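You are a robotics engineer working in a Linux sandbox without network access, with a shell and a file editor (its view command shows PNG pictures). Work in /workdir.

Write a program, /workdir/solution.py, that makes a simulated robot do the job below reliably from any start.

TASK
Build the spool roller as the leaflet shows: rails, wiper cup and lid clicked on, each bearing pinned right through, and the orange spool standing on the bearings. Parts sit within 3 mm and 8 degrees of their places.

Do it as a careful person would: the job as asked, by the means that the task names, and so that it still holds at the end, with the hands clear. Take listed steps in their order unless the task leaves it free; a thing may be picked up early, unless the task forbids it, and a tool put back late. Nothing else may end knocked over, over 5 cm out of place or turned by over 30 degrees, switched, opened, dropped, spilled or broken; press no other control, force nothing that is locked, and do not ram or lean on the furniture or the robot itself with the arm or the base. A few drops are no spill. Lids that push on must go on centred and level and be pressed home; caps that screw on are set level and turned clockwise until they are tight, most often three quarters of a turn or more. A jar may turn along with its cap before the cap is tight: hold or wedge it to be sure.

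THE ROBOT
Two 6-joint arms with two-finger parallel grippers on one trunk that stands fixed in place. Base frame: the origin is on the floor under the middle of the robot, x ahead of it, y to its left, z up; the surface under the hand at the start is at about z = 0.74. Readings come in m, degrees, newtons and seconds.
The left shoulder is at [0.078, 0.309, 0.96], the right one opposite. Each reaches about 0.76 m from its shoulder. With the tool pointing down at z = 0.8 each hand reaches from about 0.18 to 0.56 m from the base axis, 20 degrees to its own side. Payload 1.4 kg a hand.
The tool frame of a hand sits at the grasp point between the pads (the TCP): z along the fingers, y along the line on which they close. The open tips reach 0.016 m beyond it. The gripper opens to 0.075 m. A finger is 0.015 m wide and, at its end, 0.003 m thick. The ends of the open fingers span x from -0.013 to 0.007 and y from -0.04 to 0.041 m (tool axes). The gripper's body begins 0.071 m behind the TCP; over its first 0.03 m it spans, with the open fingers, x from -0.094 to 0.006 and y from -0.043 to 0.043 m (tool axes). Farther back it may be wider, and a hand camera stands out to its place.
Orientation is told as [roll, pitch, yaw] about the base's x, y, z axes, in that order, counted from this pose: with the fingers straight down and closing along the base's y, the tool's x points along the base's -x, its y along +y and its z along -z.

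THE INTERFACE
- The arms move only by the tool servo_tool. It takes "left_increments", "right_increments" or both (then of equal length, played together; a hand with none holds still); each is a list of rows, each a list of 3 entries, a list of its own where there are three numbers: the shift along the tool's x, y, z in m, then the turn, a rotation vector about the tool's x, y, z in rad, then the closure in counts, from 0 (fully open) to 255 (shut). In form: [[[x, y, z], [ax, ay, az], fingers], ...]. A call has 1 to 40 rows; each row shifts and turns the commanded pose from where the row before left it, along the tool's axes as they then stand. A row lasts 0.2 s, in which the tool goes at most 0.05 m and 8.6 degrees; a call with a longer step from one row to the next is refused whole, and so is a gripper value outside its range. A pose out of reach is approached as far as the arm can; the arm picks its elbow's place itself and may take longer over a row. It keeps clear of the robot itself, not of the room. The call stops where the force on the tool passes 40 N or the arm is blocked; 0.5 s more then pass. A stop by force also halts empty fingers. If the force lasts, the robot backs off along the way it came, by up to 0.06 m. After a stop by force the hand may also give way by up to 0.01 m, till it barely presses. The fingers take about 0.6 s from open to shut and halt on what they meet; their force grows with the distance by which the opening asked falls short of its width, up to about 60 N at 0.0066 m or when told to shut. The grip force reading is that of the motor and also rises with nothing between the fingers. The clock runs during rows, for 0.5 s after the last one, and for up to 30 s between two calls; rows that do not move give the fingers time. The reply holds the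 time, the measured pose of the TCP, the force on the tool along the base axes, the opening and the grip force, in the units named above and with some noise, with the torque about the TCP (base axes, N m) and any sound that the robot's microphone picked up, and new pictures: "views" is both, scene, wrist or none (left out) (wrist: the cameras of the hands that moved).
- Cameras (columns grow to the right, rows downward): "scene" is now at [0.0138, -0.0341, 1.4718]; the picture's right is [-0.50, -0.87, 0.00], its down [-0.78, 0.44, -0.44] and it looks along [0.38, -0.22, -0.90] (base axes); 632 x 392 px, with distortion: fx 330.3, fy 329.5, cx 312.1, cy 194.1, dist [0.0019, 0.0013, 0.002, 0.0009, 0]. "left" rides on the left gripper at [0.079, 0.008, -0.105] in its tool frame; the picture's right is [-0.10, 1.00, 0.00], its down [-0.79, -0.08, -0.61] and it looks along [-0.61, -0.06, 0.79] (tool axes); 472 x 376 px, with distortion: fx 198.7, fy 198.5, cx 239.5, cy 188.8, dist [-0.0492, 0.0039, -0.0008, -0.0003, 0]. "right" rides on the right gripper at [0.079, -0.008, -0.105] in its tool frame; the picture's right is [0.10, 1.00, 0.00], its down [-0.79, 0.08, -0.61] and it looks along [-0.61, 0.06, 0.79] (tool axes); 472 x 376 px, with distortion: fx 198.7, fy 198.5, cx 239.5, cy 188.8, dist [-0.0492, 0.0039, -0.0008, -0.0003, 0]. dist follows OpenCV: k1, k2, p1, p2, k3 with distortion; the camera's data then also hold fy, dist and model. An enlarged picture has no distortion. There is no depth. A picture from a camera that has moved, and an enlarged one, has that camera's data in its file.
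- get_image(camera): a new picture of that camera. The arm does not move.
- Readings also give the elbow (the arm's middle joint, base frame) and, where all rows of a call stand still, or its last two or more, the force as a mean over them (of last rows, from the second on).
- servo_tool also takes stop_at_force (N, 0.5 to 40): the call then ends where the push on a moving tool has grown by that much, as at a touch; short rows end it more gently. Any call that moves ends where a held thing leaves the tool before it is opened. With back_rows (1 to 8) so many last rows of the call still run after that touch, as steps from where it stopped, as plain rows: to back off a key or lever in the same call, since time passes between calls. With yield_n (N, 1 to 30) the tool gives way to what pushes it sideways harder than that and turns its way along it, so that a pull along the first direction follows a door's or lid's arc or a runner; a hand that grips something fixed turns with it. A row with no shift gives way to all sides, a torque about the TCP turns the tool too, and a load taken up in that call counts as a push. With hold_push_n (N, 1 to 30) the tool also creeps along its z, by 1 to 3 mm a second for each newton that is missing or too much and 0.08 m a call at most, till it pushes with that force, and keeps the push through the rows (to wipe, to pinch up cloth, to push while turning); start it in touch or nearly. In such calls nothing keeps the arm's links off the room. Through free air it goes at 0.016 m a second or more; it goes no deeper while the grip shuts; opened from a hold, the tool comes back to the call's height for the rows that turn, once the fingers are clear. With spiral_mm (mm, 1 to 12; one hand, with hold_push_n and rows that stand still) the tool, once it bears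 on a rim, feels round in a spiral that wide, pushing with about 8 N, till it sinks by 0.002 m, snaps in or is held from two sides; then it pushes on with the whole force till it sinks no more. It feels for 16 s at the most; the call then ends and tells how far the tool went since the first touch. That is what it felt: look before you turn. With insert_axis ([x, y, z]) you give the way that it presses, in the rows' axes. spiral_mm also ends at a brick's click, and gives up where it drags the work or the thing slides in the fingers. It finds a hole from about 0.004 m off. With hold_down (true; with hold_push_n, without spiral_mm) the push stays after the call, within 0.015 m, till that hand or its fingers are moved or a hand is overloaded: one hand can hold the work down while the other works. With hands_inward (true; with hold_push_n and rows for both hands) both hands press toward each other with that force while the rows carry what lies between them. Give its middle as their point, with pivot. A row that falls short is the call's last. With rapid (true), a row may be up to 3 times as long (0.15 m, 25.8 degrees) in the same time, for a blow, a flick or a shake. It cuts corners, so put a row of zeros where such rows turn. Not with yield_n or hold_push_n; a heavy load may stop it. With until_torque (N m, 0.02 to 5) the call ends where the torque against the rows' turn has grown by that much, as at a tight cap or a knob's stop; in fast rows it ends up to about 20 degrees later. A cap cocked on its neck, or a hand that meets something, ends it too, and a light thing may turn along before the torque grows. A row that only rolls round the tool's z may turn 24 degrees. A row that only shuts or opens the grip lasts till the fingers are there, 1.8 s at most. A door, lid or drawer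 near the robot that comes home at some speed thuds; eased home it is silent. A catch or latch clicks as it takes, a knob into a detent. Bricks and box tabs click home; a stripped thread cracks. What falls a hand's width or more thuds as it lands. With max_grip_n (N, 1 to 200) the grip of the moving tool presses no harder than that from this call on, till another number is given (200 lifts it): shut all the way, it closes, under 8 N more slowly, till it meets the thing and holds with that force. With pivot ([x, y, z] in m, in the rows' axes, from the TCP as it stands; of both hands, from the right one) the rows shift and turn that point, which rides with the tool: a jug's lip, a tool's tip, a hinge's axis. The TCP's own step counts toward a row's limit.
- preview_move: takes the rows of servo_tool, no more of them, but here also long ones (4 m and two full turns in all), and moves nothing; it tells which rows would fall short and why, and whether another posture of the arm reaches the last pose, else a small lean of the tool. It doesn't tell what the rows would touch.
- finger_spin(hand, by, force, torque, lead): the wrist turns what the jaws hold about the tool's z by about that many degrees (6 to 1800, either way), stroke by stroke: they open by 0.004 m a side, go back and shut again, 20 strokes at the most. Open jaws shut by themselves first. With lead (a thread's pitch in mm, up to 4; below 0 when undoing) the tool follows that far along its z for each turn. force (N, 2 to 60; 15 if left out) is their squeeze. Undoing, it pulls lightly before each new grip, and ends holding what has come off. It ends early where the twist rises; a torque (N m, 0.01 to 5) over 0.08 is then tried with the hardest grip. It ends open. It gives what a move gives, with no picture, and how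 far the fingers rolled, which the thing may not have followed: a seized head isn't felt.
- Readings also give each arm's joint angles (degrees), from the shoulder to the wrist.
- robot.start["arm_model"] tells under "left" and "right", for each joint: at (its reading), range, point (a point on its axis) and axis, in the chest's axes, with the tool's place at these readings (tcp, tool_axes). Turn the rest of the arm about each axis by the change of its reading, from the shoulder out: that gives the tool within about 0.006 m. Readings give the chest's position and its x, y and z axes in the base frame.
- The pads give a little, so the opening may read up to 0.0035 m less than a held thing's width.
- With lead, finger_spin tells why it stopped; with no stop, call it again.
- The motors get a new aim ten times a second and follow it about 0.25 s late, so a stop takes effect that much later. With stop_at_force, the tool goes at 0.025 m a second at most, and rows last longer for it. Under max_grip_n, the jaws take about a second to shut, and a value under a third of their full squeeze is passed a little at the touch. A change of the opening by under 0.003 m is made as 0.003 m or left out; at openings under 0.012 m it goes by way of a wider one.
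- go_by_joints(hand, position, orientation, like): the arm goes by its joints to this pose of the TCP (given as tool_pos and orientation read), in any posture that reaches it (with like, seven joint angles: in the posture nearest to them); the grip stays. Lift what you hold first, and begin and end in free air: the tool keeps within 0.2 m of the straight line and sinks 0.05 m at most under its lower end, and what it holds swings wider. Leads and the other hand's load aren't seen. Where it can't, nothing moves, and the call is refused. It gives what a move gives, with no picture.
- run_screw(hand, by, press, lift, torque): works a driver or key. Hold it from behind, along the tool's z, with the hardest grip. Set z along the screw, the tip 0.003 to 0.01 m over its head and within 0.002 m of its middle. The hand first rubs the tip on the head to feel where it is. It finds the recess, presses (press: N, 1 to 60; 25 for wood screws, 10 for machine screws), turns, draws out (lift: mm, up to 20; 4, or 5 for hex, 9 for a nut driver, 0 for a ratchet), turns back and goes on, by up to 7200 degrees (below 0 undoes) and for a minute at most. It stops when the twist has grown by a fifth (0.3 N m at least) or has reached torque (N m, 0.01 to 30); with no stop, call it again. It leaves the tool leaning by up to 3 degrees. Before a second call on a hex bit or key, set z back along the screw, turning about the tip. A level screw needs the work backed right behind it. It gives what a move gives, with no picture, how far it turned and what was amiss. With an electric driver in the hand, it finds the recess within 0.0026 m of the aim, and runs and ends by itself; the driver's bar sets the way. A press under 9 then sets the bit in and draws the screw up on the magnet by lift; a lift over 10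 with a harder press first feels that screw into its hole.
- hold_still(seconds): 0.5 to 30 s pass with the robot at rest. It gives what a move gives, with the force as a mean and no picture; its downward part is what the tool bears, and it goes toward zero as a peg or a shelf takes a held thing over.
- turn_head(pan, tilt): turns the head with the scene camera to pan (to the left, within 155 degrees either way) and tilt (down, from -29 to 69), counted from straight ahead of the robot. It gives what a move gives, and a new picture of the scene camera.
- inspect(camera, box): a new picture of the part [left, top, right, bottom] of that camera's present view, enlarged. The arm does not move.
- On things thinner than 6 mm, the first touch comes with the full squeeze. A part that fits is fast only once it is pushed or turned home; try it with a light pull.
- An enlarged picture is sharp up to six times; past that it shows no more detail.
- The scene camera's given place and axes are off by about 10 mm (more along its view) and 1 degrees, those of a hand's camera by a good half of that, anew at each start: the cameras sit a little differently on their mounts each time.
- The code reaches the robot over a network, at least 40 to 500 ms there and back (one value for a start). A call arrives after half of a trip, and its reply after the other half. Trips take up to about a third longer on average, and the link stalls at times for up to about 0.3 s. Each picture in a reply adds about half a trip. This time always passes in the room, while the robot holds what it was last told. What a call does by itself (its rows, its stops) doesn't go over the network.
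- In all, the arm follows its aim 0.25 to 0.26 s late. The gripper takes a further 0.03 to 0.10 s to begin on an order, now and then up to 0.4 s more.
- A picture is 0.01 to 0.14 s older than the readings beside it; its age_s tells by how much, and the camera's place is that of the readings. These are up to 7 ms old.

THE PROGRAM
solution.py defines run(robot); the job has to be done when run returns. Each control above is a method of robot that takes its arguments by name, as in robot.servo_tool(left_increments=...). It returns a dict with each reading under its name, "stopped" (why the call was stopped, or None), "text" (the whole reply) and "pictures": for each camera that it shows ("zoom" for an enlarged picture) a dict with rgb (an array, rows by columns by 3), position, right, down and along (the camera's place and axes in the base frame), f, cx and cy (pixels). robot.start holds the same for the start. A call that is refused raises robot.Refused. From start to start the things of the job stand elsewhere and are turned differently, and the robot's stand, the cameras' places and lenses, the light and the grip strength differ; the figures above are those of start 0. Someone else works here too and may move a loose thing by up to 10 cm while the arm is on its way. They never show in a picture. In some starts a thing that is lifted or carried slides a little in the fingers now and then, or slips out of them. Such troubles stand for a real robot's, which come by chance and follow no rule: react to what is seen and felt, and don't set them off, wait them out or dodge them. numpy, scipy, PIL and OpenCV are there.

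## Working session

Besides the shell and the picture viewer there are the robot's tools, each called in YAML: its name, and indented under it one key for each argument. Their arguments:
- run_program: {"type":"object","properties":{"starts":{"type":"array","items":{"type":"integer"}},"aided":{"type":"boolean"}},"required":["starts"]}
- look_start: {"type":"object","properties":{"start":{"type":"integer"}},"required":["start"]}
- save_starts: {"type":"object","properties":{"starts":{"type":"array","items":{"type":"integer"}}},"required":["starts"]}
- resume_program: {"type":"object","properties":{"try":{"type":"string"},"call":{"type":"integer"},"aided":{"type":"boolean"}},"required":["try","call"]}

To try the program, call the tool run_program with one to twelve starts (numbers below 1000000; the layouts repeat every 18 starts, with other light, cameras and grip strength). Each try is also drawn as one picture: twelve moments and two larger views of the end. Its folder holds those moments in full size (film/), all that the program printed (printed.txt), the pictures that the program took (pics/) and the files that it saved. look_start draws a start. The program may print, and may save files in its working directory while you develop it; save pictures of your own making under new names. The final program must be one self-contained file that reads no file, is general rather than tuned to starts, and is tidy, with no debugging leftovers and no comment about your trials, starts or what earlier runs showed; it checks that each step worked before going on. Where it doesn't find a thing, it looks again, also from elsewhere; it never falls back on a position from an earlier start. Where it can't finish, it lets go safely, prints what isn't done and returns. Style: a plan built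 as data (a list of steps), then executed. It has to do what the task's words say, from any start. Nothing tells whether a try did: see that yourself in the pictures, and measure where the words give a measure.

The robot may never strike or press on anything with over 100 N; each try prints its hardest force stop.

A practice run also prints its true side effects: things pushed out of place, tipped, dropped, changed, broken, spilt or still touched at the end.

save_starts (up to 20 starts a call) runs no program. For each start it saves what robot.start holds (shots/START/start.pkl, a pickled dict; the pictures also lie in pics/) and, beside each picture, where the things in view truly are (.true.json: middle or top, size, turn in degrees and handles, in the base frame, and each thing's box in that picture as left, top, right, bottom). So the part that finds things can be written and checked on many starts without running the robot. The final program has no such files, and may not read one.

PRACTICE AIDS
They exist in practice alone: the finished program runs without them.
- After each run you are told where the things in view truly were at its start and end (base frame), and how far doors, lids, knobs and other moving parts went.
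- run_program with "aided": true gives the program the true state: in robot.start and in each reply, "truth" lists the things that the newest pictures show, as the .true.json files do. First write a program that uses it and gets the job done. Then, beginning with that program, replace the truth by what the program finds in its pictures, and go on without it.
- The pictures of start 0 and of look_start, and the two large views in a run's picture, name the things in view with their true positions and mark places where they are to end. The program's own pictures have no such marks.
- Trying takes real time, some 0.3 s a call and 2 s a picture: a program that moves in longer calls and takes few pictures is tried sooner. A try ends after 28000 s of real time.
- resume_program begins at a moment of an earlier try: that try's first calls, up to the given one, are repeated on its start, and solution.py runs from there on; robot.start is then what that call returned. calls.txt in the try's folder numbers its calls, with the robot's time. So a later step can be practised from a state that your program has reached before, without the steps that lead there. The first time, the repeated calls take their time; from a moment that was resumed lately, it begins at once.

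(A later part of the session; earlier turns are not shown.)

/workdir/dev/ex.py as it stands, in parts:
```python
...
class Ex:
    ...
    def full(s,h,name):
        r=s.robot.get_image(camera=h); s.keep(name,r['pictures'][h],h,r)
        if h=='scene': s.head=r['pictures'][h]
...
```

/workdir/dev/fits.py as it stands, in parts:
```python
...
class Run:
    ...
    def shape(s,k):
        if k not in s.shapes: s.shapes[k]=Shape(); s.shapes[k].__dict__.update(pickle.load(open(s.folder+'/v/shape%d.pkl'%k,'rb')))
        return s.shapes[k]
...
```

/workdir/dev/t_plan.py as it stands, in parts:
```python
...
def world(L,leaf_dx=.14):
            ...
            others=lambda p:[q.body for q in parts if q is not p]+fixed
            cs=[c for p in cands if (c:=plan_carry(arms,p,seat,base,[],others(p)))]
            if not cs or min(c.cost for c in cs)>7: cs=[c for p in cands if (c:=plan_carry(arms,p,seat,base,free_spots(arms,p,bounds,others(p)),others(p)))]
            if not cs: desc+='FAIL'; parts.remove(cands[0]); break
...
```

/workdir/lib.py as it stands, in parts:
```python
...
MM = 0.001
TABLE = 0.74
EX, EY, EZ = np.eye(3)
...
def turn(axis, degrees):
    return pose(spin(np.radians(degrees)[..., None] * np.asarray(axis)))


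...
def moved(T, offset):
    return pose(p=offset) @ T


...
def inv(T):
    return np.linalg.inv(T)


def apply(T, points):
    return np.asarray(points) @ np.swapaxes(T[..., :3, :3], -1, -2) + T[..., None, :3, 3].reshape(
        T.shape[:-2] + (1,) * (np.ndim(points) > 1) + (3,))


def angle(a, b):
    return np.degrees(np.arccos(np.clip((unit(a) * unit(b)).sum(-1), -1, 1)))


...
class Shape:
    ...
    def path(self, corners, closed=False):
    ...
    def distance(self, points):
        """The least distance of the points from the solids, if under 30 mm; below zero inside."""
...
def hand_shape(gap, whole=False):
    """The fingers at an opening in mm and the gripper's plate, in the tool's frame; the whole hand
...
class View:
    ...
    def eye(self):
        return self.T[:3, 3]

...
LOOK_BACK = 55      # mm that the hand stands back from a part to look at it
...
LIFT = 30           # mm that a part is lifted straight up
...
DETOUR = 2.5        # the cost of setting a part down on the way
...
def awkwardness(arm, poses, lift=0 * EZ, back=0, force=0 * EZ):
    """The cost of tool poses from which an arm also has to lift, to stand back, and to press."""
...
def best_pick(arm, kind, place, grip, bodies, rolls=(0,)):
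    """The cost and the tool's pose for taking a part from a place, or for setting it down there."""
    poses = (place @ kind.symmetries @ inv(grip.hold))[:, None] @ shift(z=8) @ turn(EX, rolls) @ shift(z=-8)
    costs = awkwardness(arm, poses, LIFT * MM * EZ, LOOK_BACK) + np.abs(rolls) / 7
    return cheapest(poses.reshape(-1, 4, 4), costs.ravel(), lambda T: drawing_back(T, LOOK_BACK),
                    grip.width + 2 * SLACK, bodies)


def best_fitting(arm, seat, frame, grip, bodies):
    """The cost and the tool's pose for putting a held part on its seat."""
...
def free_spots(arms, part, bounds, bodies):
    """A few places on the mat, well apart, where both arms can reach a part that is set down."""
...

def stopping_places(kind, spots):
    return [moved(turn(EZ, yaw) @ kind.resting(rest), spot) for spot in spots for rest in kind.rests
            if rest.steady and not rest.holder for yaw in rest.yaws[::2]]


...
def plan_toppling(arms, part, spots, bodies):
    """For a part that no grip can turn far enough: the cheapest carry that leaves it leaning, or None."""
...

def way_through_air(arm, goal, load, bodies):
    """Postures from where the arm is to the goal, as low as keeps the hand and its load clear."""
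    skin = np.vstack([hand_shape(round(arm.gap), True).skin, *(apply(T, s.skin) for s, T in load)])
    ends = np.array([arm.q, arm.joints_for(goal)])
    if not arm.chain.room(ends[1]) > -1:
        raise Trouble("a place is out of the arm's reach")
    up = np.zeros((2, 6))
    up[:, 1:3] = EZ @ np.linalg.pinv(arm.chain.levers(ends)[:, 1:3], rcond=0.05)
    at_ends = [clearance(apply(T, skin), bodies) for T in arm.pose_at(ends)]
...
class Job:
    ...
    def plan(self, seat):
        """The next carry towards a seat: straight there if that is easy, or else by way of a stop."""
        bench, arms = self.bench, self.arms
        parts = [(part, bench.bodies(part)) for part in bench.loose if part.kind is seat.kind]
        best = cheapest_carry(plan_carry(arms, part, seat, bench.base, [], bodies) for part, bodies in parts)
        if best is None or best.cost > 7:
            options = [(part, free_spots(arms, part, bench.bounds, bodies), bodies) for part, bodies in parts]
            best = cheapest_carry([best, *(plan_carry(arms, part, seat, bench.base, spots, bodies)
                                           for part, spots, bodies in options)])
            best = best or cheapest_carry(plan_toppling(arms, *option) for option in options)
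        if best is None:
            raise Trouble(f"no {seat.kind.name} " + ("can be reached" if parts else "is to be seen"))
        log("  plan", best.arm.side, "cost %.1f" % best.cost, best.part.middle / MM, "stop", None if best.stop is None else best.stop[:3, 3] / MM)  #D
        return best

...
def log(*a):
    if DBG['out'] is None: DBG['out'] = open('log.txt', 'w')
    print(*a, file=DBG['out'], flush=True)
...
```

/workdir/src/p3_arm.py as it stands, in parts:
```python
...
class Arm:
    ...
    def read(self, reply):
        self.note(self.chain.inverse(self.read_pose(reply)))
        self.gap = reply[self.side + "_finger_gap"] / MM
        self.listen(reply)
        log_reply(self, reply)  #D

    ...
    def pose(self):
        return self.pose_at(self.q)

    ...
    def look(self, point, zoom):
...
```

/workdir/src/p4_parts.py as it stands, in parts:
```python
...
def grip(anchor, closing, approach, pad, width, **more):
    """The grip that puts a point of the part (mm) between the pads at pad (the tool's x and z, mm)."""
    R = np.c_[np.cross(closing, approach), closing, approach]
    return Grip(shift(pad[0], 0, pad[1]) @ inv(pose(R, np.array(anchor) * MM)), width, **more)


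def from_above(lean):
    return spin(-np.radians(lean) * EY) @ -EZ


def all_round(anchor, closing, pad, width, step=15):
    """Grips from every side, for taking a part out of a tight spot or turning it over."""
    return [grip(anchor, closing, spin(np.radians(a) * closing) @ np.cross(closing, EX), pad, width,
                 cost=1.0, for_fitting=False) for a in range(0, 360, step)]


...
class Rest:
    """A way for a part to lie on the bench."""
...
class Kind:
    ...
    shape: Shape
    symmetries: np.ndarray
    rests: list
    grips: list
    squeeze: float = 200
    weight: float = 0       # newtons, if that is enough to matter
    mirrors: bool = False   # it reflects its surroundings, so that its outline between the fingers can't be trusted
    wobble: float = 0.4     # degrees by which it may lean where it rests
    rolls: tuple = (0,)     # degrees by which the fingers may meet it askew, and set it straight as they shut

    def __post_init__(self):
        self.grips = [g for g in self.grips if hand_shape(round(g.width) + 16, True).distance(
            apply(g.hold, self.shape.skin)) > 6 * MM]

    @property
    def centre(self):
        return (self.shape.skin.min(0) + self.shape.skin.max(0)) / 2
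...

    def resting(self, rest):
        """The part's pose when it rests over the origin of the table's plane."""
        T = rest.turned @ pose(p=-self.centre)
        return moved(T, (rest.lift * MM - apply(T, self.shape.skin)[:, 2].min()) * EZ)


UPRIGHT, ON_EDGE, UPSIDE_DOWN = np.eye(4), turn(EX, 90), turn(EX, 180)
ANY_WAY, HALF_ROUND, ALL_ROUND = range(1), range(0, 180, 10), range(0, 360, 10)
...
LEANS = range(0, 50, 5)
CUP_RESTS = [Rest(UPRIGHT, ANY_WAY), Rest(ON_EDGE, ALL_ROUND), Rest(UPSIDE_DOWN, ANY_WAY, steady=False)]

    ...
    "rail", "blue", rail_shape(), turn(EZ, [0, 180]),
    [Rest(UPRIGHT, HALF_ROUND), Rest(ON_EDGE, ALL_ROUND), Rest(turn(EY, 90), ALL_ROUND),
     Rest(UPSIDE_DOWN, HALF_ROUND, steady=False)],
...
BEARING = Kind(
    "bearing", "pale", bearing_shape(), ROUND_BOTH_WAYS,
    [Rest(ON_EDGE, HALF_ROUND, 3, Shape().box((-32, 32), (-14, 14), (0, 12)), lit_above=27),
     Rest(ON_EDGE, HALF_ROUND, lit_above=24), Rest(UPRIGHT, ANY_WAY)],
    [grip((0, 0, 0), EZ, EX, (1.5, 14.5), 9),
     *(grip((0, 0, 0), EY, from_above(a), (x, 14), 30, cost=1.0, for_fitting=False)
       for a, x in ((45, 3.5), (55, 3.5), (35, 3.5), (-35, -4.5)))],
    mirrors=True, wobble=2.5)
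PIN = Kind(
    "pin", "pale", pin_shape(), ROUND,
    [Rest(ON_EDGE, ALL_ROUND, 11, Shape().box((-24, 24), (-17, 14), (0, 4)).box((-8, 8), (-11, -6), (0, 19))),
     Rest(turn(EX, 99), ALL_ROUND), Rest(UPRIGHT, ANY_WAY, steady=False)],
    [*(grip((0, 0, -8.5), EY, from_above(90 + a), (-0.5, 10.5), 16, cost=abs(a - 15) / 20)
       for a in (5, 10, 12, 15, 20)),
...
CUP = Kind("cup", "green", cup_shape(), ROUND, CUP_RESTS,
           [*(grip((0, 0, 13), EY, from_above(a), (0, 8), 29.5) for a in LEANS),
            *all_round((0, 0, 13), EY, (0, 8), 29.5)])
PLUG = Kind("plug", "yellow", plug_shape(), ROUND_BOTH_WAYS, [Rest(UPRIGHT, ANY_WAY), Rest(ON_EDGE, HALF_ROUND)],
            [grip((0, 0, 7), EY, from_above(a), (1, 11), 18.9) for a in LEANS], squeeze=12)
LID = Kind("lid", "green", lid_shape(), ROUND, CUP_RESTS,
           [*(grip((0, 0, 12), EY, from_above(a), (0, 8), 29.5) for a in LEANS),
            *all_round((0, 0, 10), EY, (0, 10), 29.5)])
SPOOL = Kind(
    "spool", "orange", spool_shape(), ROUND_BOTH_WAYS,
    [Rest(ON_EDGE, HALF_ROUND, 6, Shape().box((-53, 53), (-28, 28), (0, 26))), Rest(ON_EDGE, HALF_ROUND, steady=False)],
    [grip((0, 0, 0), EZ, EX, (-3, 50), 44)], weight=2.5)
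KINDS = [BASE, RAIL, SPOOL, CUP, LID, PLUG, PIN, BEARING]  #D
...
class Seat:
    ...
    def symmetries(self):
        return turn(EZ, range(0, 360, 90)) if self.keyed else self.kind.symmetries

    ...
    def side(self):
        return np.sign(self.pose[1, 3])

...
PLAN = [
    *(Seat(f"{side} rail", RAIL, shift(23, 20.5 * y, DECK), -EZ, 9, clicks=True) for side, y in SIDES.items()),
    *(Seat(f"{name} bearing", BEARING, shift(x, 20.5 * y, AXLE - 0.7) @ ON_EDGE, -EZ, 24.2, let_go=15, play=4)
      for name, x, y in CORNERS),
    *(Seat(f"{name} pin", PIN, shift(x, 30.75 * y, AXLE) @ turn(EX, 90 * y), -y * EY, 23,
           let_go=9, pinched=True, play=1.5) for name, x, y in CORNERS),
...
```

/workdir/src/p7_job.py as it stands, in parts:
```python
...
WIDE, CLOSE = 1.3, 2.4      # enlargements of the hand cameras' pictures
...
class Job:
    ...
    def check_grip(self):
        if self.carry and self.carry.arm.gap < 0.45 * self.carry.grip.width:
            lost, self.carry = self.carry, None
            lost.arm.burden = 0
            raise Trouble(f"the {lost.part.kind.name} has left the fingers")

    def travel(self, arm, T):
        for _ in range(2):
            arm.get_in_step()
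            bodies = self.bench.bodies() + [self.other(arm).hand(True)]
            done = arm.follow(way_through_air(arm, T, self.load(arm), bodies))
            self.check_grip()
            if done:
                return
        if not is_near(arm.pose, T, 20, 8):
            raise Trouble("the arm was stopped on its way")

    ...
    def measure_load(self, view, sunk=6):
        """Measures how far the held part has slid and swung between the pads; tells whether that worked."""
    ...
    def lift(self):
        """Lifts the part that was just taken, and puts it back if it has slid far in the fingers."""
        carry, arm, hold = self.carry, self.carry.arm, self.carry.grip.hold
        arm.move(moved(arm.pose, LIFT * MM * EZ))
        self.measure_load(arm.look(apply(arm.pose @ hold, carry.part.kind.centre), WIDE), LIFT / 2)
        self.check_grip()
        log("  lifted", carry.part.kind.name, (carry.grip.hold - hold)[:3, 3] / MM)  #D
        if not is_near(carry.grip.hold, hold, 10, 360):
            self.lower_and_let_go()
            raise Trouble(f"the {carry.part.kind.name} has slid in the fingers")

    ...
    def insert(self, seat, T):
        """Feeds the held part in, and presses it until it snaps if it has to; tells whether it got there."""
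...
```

```bash
cd /workdir && python3 - <<'E'
def sub(p, a, b):
    s=open(p).read(); assert s.count(a)==1, (p, a, s.count(a)); open(p,'w').write(s.replace(a,b))
J,P,A='src/p7_job.py','src/p4_parts.py','src/p3_arm.py'
sub(J,"""        self.measure_load(arm.look(apply(arm.pose @ hold, carry.part.kind.centre), WIDE), LIFT / 2)
        self.check_grip()
""","""        self.check_grip()
        self.measure_load(arm.look(apply(arm.pose @ hold, carry.part.kind.centre), WIDE), LIFT / 2)
""")
E
python3 build.py lib; cat > /tmp/tg.py <<'E'
import sys; sys.path.insert(0,'/workdir/dev')
from t_plan import *
arms,parts,fixed,base,bounds=world(9)
arm=arms[0]
def feas(kind,anchor,closing,pad,width,rests):
    for a in range(-50,-24,4):
        g=grip(anchor,closing,from_above(a),pad,width); out=[]
        if hand_shape(round(g.width)+16,True).distance(apply(g.hold,kind.shape.skin))<6*MM: print('palm'); continue
        for k in rests:
            rest=kind.rests[k]
            out.append(min(best_pick(arm,kind,moved(turn(EZ,y)@kind.resting(rest),np.array([x,0.12,TABLE])),g,[])[0] for y in (rest.yaws if len(rest.yaws)>1 else [0]) for x in (0.33,0.42,0.5)))
        print(kind.name,anchor,pad,a,np.round(out,1))
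feas(CUP,(0,0,13),EY,(0,8),29.5,(0,1))
feas(LID,(0,0,10),EY,(0,10),29.5,(0,1))
feas(PLUG,(0,0,5),EY,(1,11),18.9,(0,1))
feas(BEARING,(0,0,0),EY,(-4.5,14),30,(2,1))
E
timeout 500 python3 /tmp/tg.py
```

```text
cup (0, 0, 13) (0, 8) -50 [inf 1.8]
cup (0, 0, 13) (0, 8) -46 [inf 2.2]
cup (0, 0, 13) (0, 8) -42 [12.5  2.6]
cup (0, 0, 13) (0, 8) -38 [2.1 inf]
cup (0, 0, 13) (0, 8) -34 [1.7 inf]
cup (0, 0, 13) (0, 8) -30 [1.3 inf]
cup (0, 0, 13) (0, 8) -26 [ 1. inf]
lid (0, 0, 10) (0, 10) -50 [inf 1.8]
lid (0, 0, 10) (0, 10) -46 [inf 2.2]
lid (0, 0, 10) (0, 10) -42 [12.5  2.6]
lid (0, 0, 10) (0, 10) -38 [2.1 inf]
lid (0, 0, 10) (0, 10) -34 [1.7 inf]
lid (0, 0, 10) (0, 10) -30 [1.3 inf]
lid (0, 0, 10) (0, 10) -26 [ 1. inf]
plug (0, 0, 5) (1, 11) -50 [inf 1.8]
plug (0, 0, 5) (1, 11) -46 [inf 2.2]
plug (0, 0, 5) (1, 11) -42 [ 2.5 12.6]
plug (0, 0, 5) (1, 11) -38 [2.1 inf]
plug (0, 0, 5) (1, 11) -34 [1.7 inf]
plug (0, 0, 5) (1, 11) -30 [1.3 inf]
plug (0, 0, 5) (1, 11) -26 [ 1. inf]
bearing (0, 0, 0) (-4.5, 14) -50 [inf 1.8]
bearing (0, 0, 0) (-4.5, 14) -46 [inf 2.2]
bearing (0, 0, 0) (-4.5, 14) -42 [12.5  2.6]
bearing (0, 0, 0) (-4.5, 14) -38 [2.1 inf]
bearing (0, 0, 0) (-4.5, 14) -34 [1.7 inf]
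bearing (0, 0, 0) (-4.5, 14) -30 [1.3 inf]
bearing (0, 0, 0) (-4.5, 14) -26 [ 1. inf]
```

```bash
cd /workdir && python3 - <<'E'
def sub(p, a, b):
    s=open(p).read(); assert s.count(a)==1, (p, a, s.count(a)); open(p,'w').write(s.replace(a,b))
J,P,A,R='src/p7_job.py','src/p4_parts.py','src/p3_arm.py','src/p6_reach.py'
s=open(R).read()
i=s.index("def stopping_places"); j=s.index("def way_through_air")
s=s[:i]+'''def stopping_places(kind, spots, lean=0):
    return [moved(turn(EZ, yaw) @ kind.resting(rest, lean), spot) for spot in spots for rest in kind.rests
            if rest.steady and not rest.holder for yaw in rest.yaws[::2]]


@dataclass
class Carry:
    cost: float
    part: Part
    arm: Arm
    grip: Grip
    stop: np.ndarray        # where the part is set down to be taken anew, or None if it goes to its seat
    topples: bool           # it is left leaning there, to fall onto its face
    mishaps: int = 0


def cheapest_carry(carries):
    return min(filter(None, carries), key=lambda carry: carry.cost, default=None)


def plan_carry(arms, part, seat, frame, bodies, spots=(), leans=(0,)):
    """The first carry of the cheapest route from a part's place to its seat, or None. On the way the part
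    may be set down at the spots, with any of the leans. Places and grips form a graph; a link's cost is
    first guessed without regard to obstacles, and checked once it is used."""
    kind = part.kind
    hands = [(arm, g) for arm in arms for g in kind.grips if spots or g.for_fitting]
    leaving = [part.pose] + [stop for lean in leans for stop in stopping_places(kind, spots, lean)]
    upright = len(stopping_places(kind, spots))
    settled = [0] + list(range(1, upright + 1)) * len(leans)
    turned = np.array(leaving)[:, None] @ kind.symmetries[::1 + len(kind.symmetries) // 36]
    guesses = np.array([awkwardness(arm, turned @ inv(g.hold), LIFT * MM * EZ, LOOK_BACK).min(1) for arm, g in hands])
    count, end = len(leaving), len(leaving) + len(hands)
    links = np.full((end + 1, end + 1), np.inf)
    links[:count, count:end] = [0.01 + g.cost for _, g in hands]
    links[count:end, 1:count] = DETOUR * (1 + (np.arange(1, count) > upright))
    links[count:end, end] = [0.01 if g.for_fitting else np.inf for _, g in hands]
    hopes = np.zeros_like(links)
    hopes[:count, count:end], hopes[count:end, :count] = guesses.T[settled], guesses

    def true_cost(a, b):
        arm, g = hands[(a if a >= count else b) - count]
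        if b == end:
            return max(best_fitting(arm, seat, frame, replace(g, hold=g.hold @ turn(EZ, key)), bodies)[0]
                       for key in range(0, 90 if seat.keyed else 1, 15))
        place = leaving[b if a >= count else settled[a]]
        return best_pick(arm, kind, place, g, bodies, (0,) if a else kind.rolls)[0]

    checked = set()
    while len(checked) < 600:
        costs, before = dijkstra(links + hopes, indices=0, return_predecessors=True)
        if not np.isfinite(costs[end]):
            break
        route = [end]
        while route[0]:
            route.insert(0, before[route[0]])
        unchecked = [link for link in zip(route, route[1:]) if link not in checked]
        if not unchecked:
            stop = None if route[2] == end else leaving[route[2]]
            log("   route", route, len(checked))  #D
            return Carry(costs[end], part, *hands[route[1] - count], stop, upright < route[2] < end)
        link = unchecked[-1] if unchecked[-1][1] == end else unchecked[0]
        hopes[link] = true_cost(*link)
        checked.add(link)
    log("   no route", len(checked))  #D
    return None


'''+s[j:]
open(R,'w').write(s)
sub(P,'''    def resting(self, rest):
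        """The part's pose when it rests over the origin of the table's plane."""
        T = rest.turned @ pose(p=-self.centre)''','''    def resting(self, rest, lean=0):
        """The part's pose when it rests over the origin of the table's plane."""
        T = turn(EY, lean) @ rest.turned @ pose(p=-self.centre)''')
sub(P,"""    rolls: tuple = (0,) ""","""    rights: float = 20      # degrees of lean from which it surely falls back onto its face
    rolls: tuple = (0,) """)
sub(P,"UPRIGHT, ON_EDGE, UPSIDE_DOWN = np.eye(4), turn(EX, 90), turn(EX, 180)","UPRIGHT, ON_EDGE, LYING, UPSIDE_DOWN = np.eye(4), turn(EX, 90), turn(EY, 90), turn(EX, 180)")
sub(P,"Rest(UPRIGHT, ANY_WAY), Rest(ON_EDGE, ALL_ROUND), Rest(UPSIDE_DOWN, ANY_WAY, steady=False)]","Rest(UPRIGHT, ANY_WAY), Rest(LYING, ALL_ROUND), Rest(UPSIDE_DOWN, ANY_WAY, steady=False)]")
sub(P,"Rest(turn(EY, 90), ALL_ROUND),","Rest(LYING, ALL_ROUND),")
sub(P,"Rest(ON_EDGE, HALF_ROUND, lit_above=24)","Rest(LYING, HALF_ROUND, lit_above=24)")
sub(P,"Rest(turn(EX, 99), ALL_ROUND)","Rest(turn(EY, 99), ALL_ROUND)")
sub(P,"""[Rest(UPRIGHT, ANY_WAY), Rest(ON_EDGE, HALF_ROUND)],
            [grip((0, 0, 7), EY, from_above(a), (1, 11), 18.9) for a in LEANS], squeeze=12)""",
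"""[Rest(UPRIGHT, ANY_WAY), Rest(LYING, HALF_ROUND)],
            [*(grip((0, 0, 7), EY, from_above(a), (1, 11), 18.9) for a in LEANS),
             *all_round((0, 0, 0), EY, (0, 12), 18.9)], squeeze=12)""")
sub(P,"mirrors=True, wobble=2.5)","mirrors=True, wobble=2.5, rights=7)")
sub(J,"""        parts = [(part, bench.bodies(part)) for part in bench.loose if part.kind is seat.kind]
        best = cheapest_carry(plan_carry(arms, part, seat, bench.base, [], bodies) for part, bodies in parts)
        if best is None or best.cost > 7:
            options = [(part, free_spots(arms, part, bench.bounds, bodies), bodies) for part, bodies in parts]
            best = cheapest_carry([best, *(plan_carry(arms, part, seat, bench.base, spots, bodies)
                                           for part, spots, bodies in options)])
            best = best or cheapest_carry(plan_toppling(arms, *option) for option in options)
""","""        parts, best = [part for part in bench.loose if part.kind is seat.kind], None
        for stops, leans, too_dear in ((0, [0], 0), (6, [0], 7), (3, [0, seat.kind.rights, -seat.kind.rights], 20)):
            for part in parts if best is None or best.cost > too_dear else []:
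                bodies = bench.bodies(part)
                spots = free_spots(arms, part, bench.bounds, bodies)[:stops]
                best = cheapest_carry([best, plan_carry(arms, part, seat, bench.base, bodies, spots, leans)])
""")
E
python3 build.py lib; sed -i 's/plan_carry(arms,p,seat,base,\[\],others(p))/plan_carry(arms,p,seat,base,others(p))/; s/plan_carry(arms,p,seat,base,free_spots(arms,p,bounds,others(p)),others(p))/plan_carry(arms,p,seat,base,others(p),free_spots(arms,p,bounds,others(p)))/' dev/t_plan.py
cat > dev/t_top.py <<'E'
import sys; sys.path.insert(0,'/workdir/dev')
from t_plan import *
import lib
for L in map(int,sys.argv[1:]):
    arms,parts,fixed,base,bounds=world(L)
    seatof={k:[s for s in PLAN if s.kind is k][0] for k in KINDS[1:]}
    for kind,k in ((PIN,2),(BEARING,2),(CUP,1),(CUP,2),(LID,1),(PLUG,1)):
        p=[q for q in parts if q.kind is kind][0]; old=p.pose
        others=[q.body for q in parts if q is not p and q.kind in (CUP,LID,PLUG,SPOOL)]+fixed
        spots=free_spots(arms,p,bounds,others); t=time.time(); desc=''
        p.pose=moved(turn(EZ,63)@kind.resting(kind.rests[k]),spots[1])
        for it in range(5):
            c=plan_carry(arms,p,seatof[kind],base,others,free_spots(arms,p,bounds,others)[:3],[0,kind.rights,-kind.rights])
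            if c is None: desc+='FAIL'; break
            T1=best_pick(c.arm,kind,p.pose,c.grip,others,kind.rolls)[1]
            if c.stop is None: desc+='%s%.0f seat'%(c.arm.side[0],c.cost); break
            T2=best_pick(c.arm,kind,c.stop,c.grip,others)[1]
            desc+='%s%.0f(%.0f,%.0f)%s>'%(c.arm.side[0],c.cost,angle(T1[:3,2],-EZ),angle(T2[:3,2],-EZ),'T'*int(c.topples))
            mid=apply(c.stop,kind.centre)*(1,1,0)+TABLE*EZ
            p.pose=min(stopping_places(kind,[mid]),key=lambda P:np.abs(P-c.stop).sum())
        print(L,kind.name,k,np.round(spots[1][:2],2),desc,'%.0fs'%(time.time()-t),flush=True)
        p.pose=old
E
(timeout 560 python3 dev/t_top.py 4 > /tmp/top4.txt 2>&1 &); timeout 560 python3 dev/t_top.py 9; cat /tmp/top4.txt
```

```text
9 pin 2 [ 0.28 -0.03] FAIL 0s
9 bearing 2 [ 0.3  -0.03] l11(45,38)T>l0 seat 2s
9 cup 1 [ 0.28 -0.03] l10(45,25)T>l0 seat 1s
9 cup 2 [ 0.28 -0.03] r19(30,40)T>l9(45,25)T>l0 seat 6s
9 lid 1 [0.28 0.03] l10(45,25)T>l0 seat 2s
9 plug 1 [ 0.3  -0.03] l10(45,25)T>l0 seat 2s
4 pin 2 [ 0.38 -0.09] FAIL 0s
4 bearing 2 [ 0.38 -0.09] r12(35,48)T>l2 seat 0s
4 cup 1 [ 0.38 -0.09] l11(30,45)T>l0 seat 2s
4 cup 2 [ 0.38 -0.09] r19(30,40)T>l10(30,45)T>l0 seat 3s
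4 lid 1 [0.38 0.07] l10(30,45)T>l0 seat 1s
4 plug 1 [ 0.38 -0.09] r11(45,30)T>l0 seat 2s
```

```bash
cd /workdir && ls && wc -l src/*.py
```

```text
build.py
dev
lib.py
log.txt
mont.py
pics
runs
shots
solution.py
src
src_028
src_031
src_033
start0
v
    49 src/dbg.py
   293 src/p1_geom.py
   291 src/p2_vision.py
   361 src/p3_arm.py
   178 src/p4_parts.py
   168 src/p5_survey.py
   229 src/p6_reach.py
   579 src/p7_job.py
  2148 total
```

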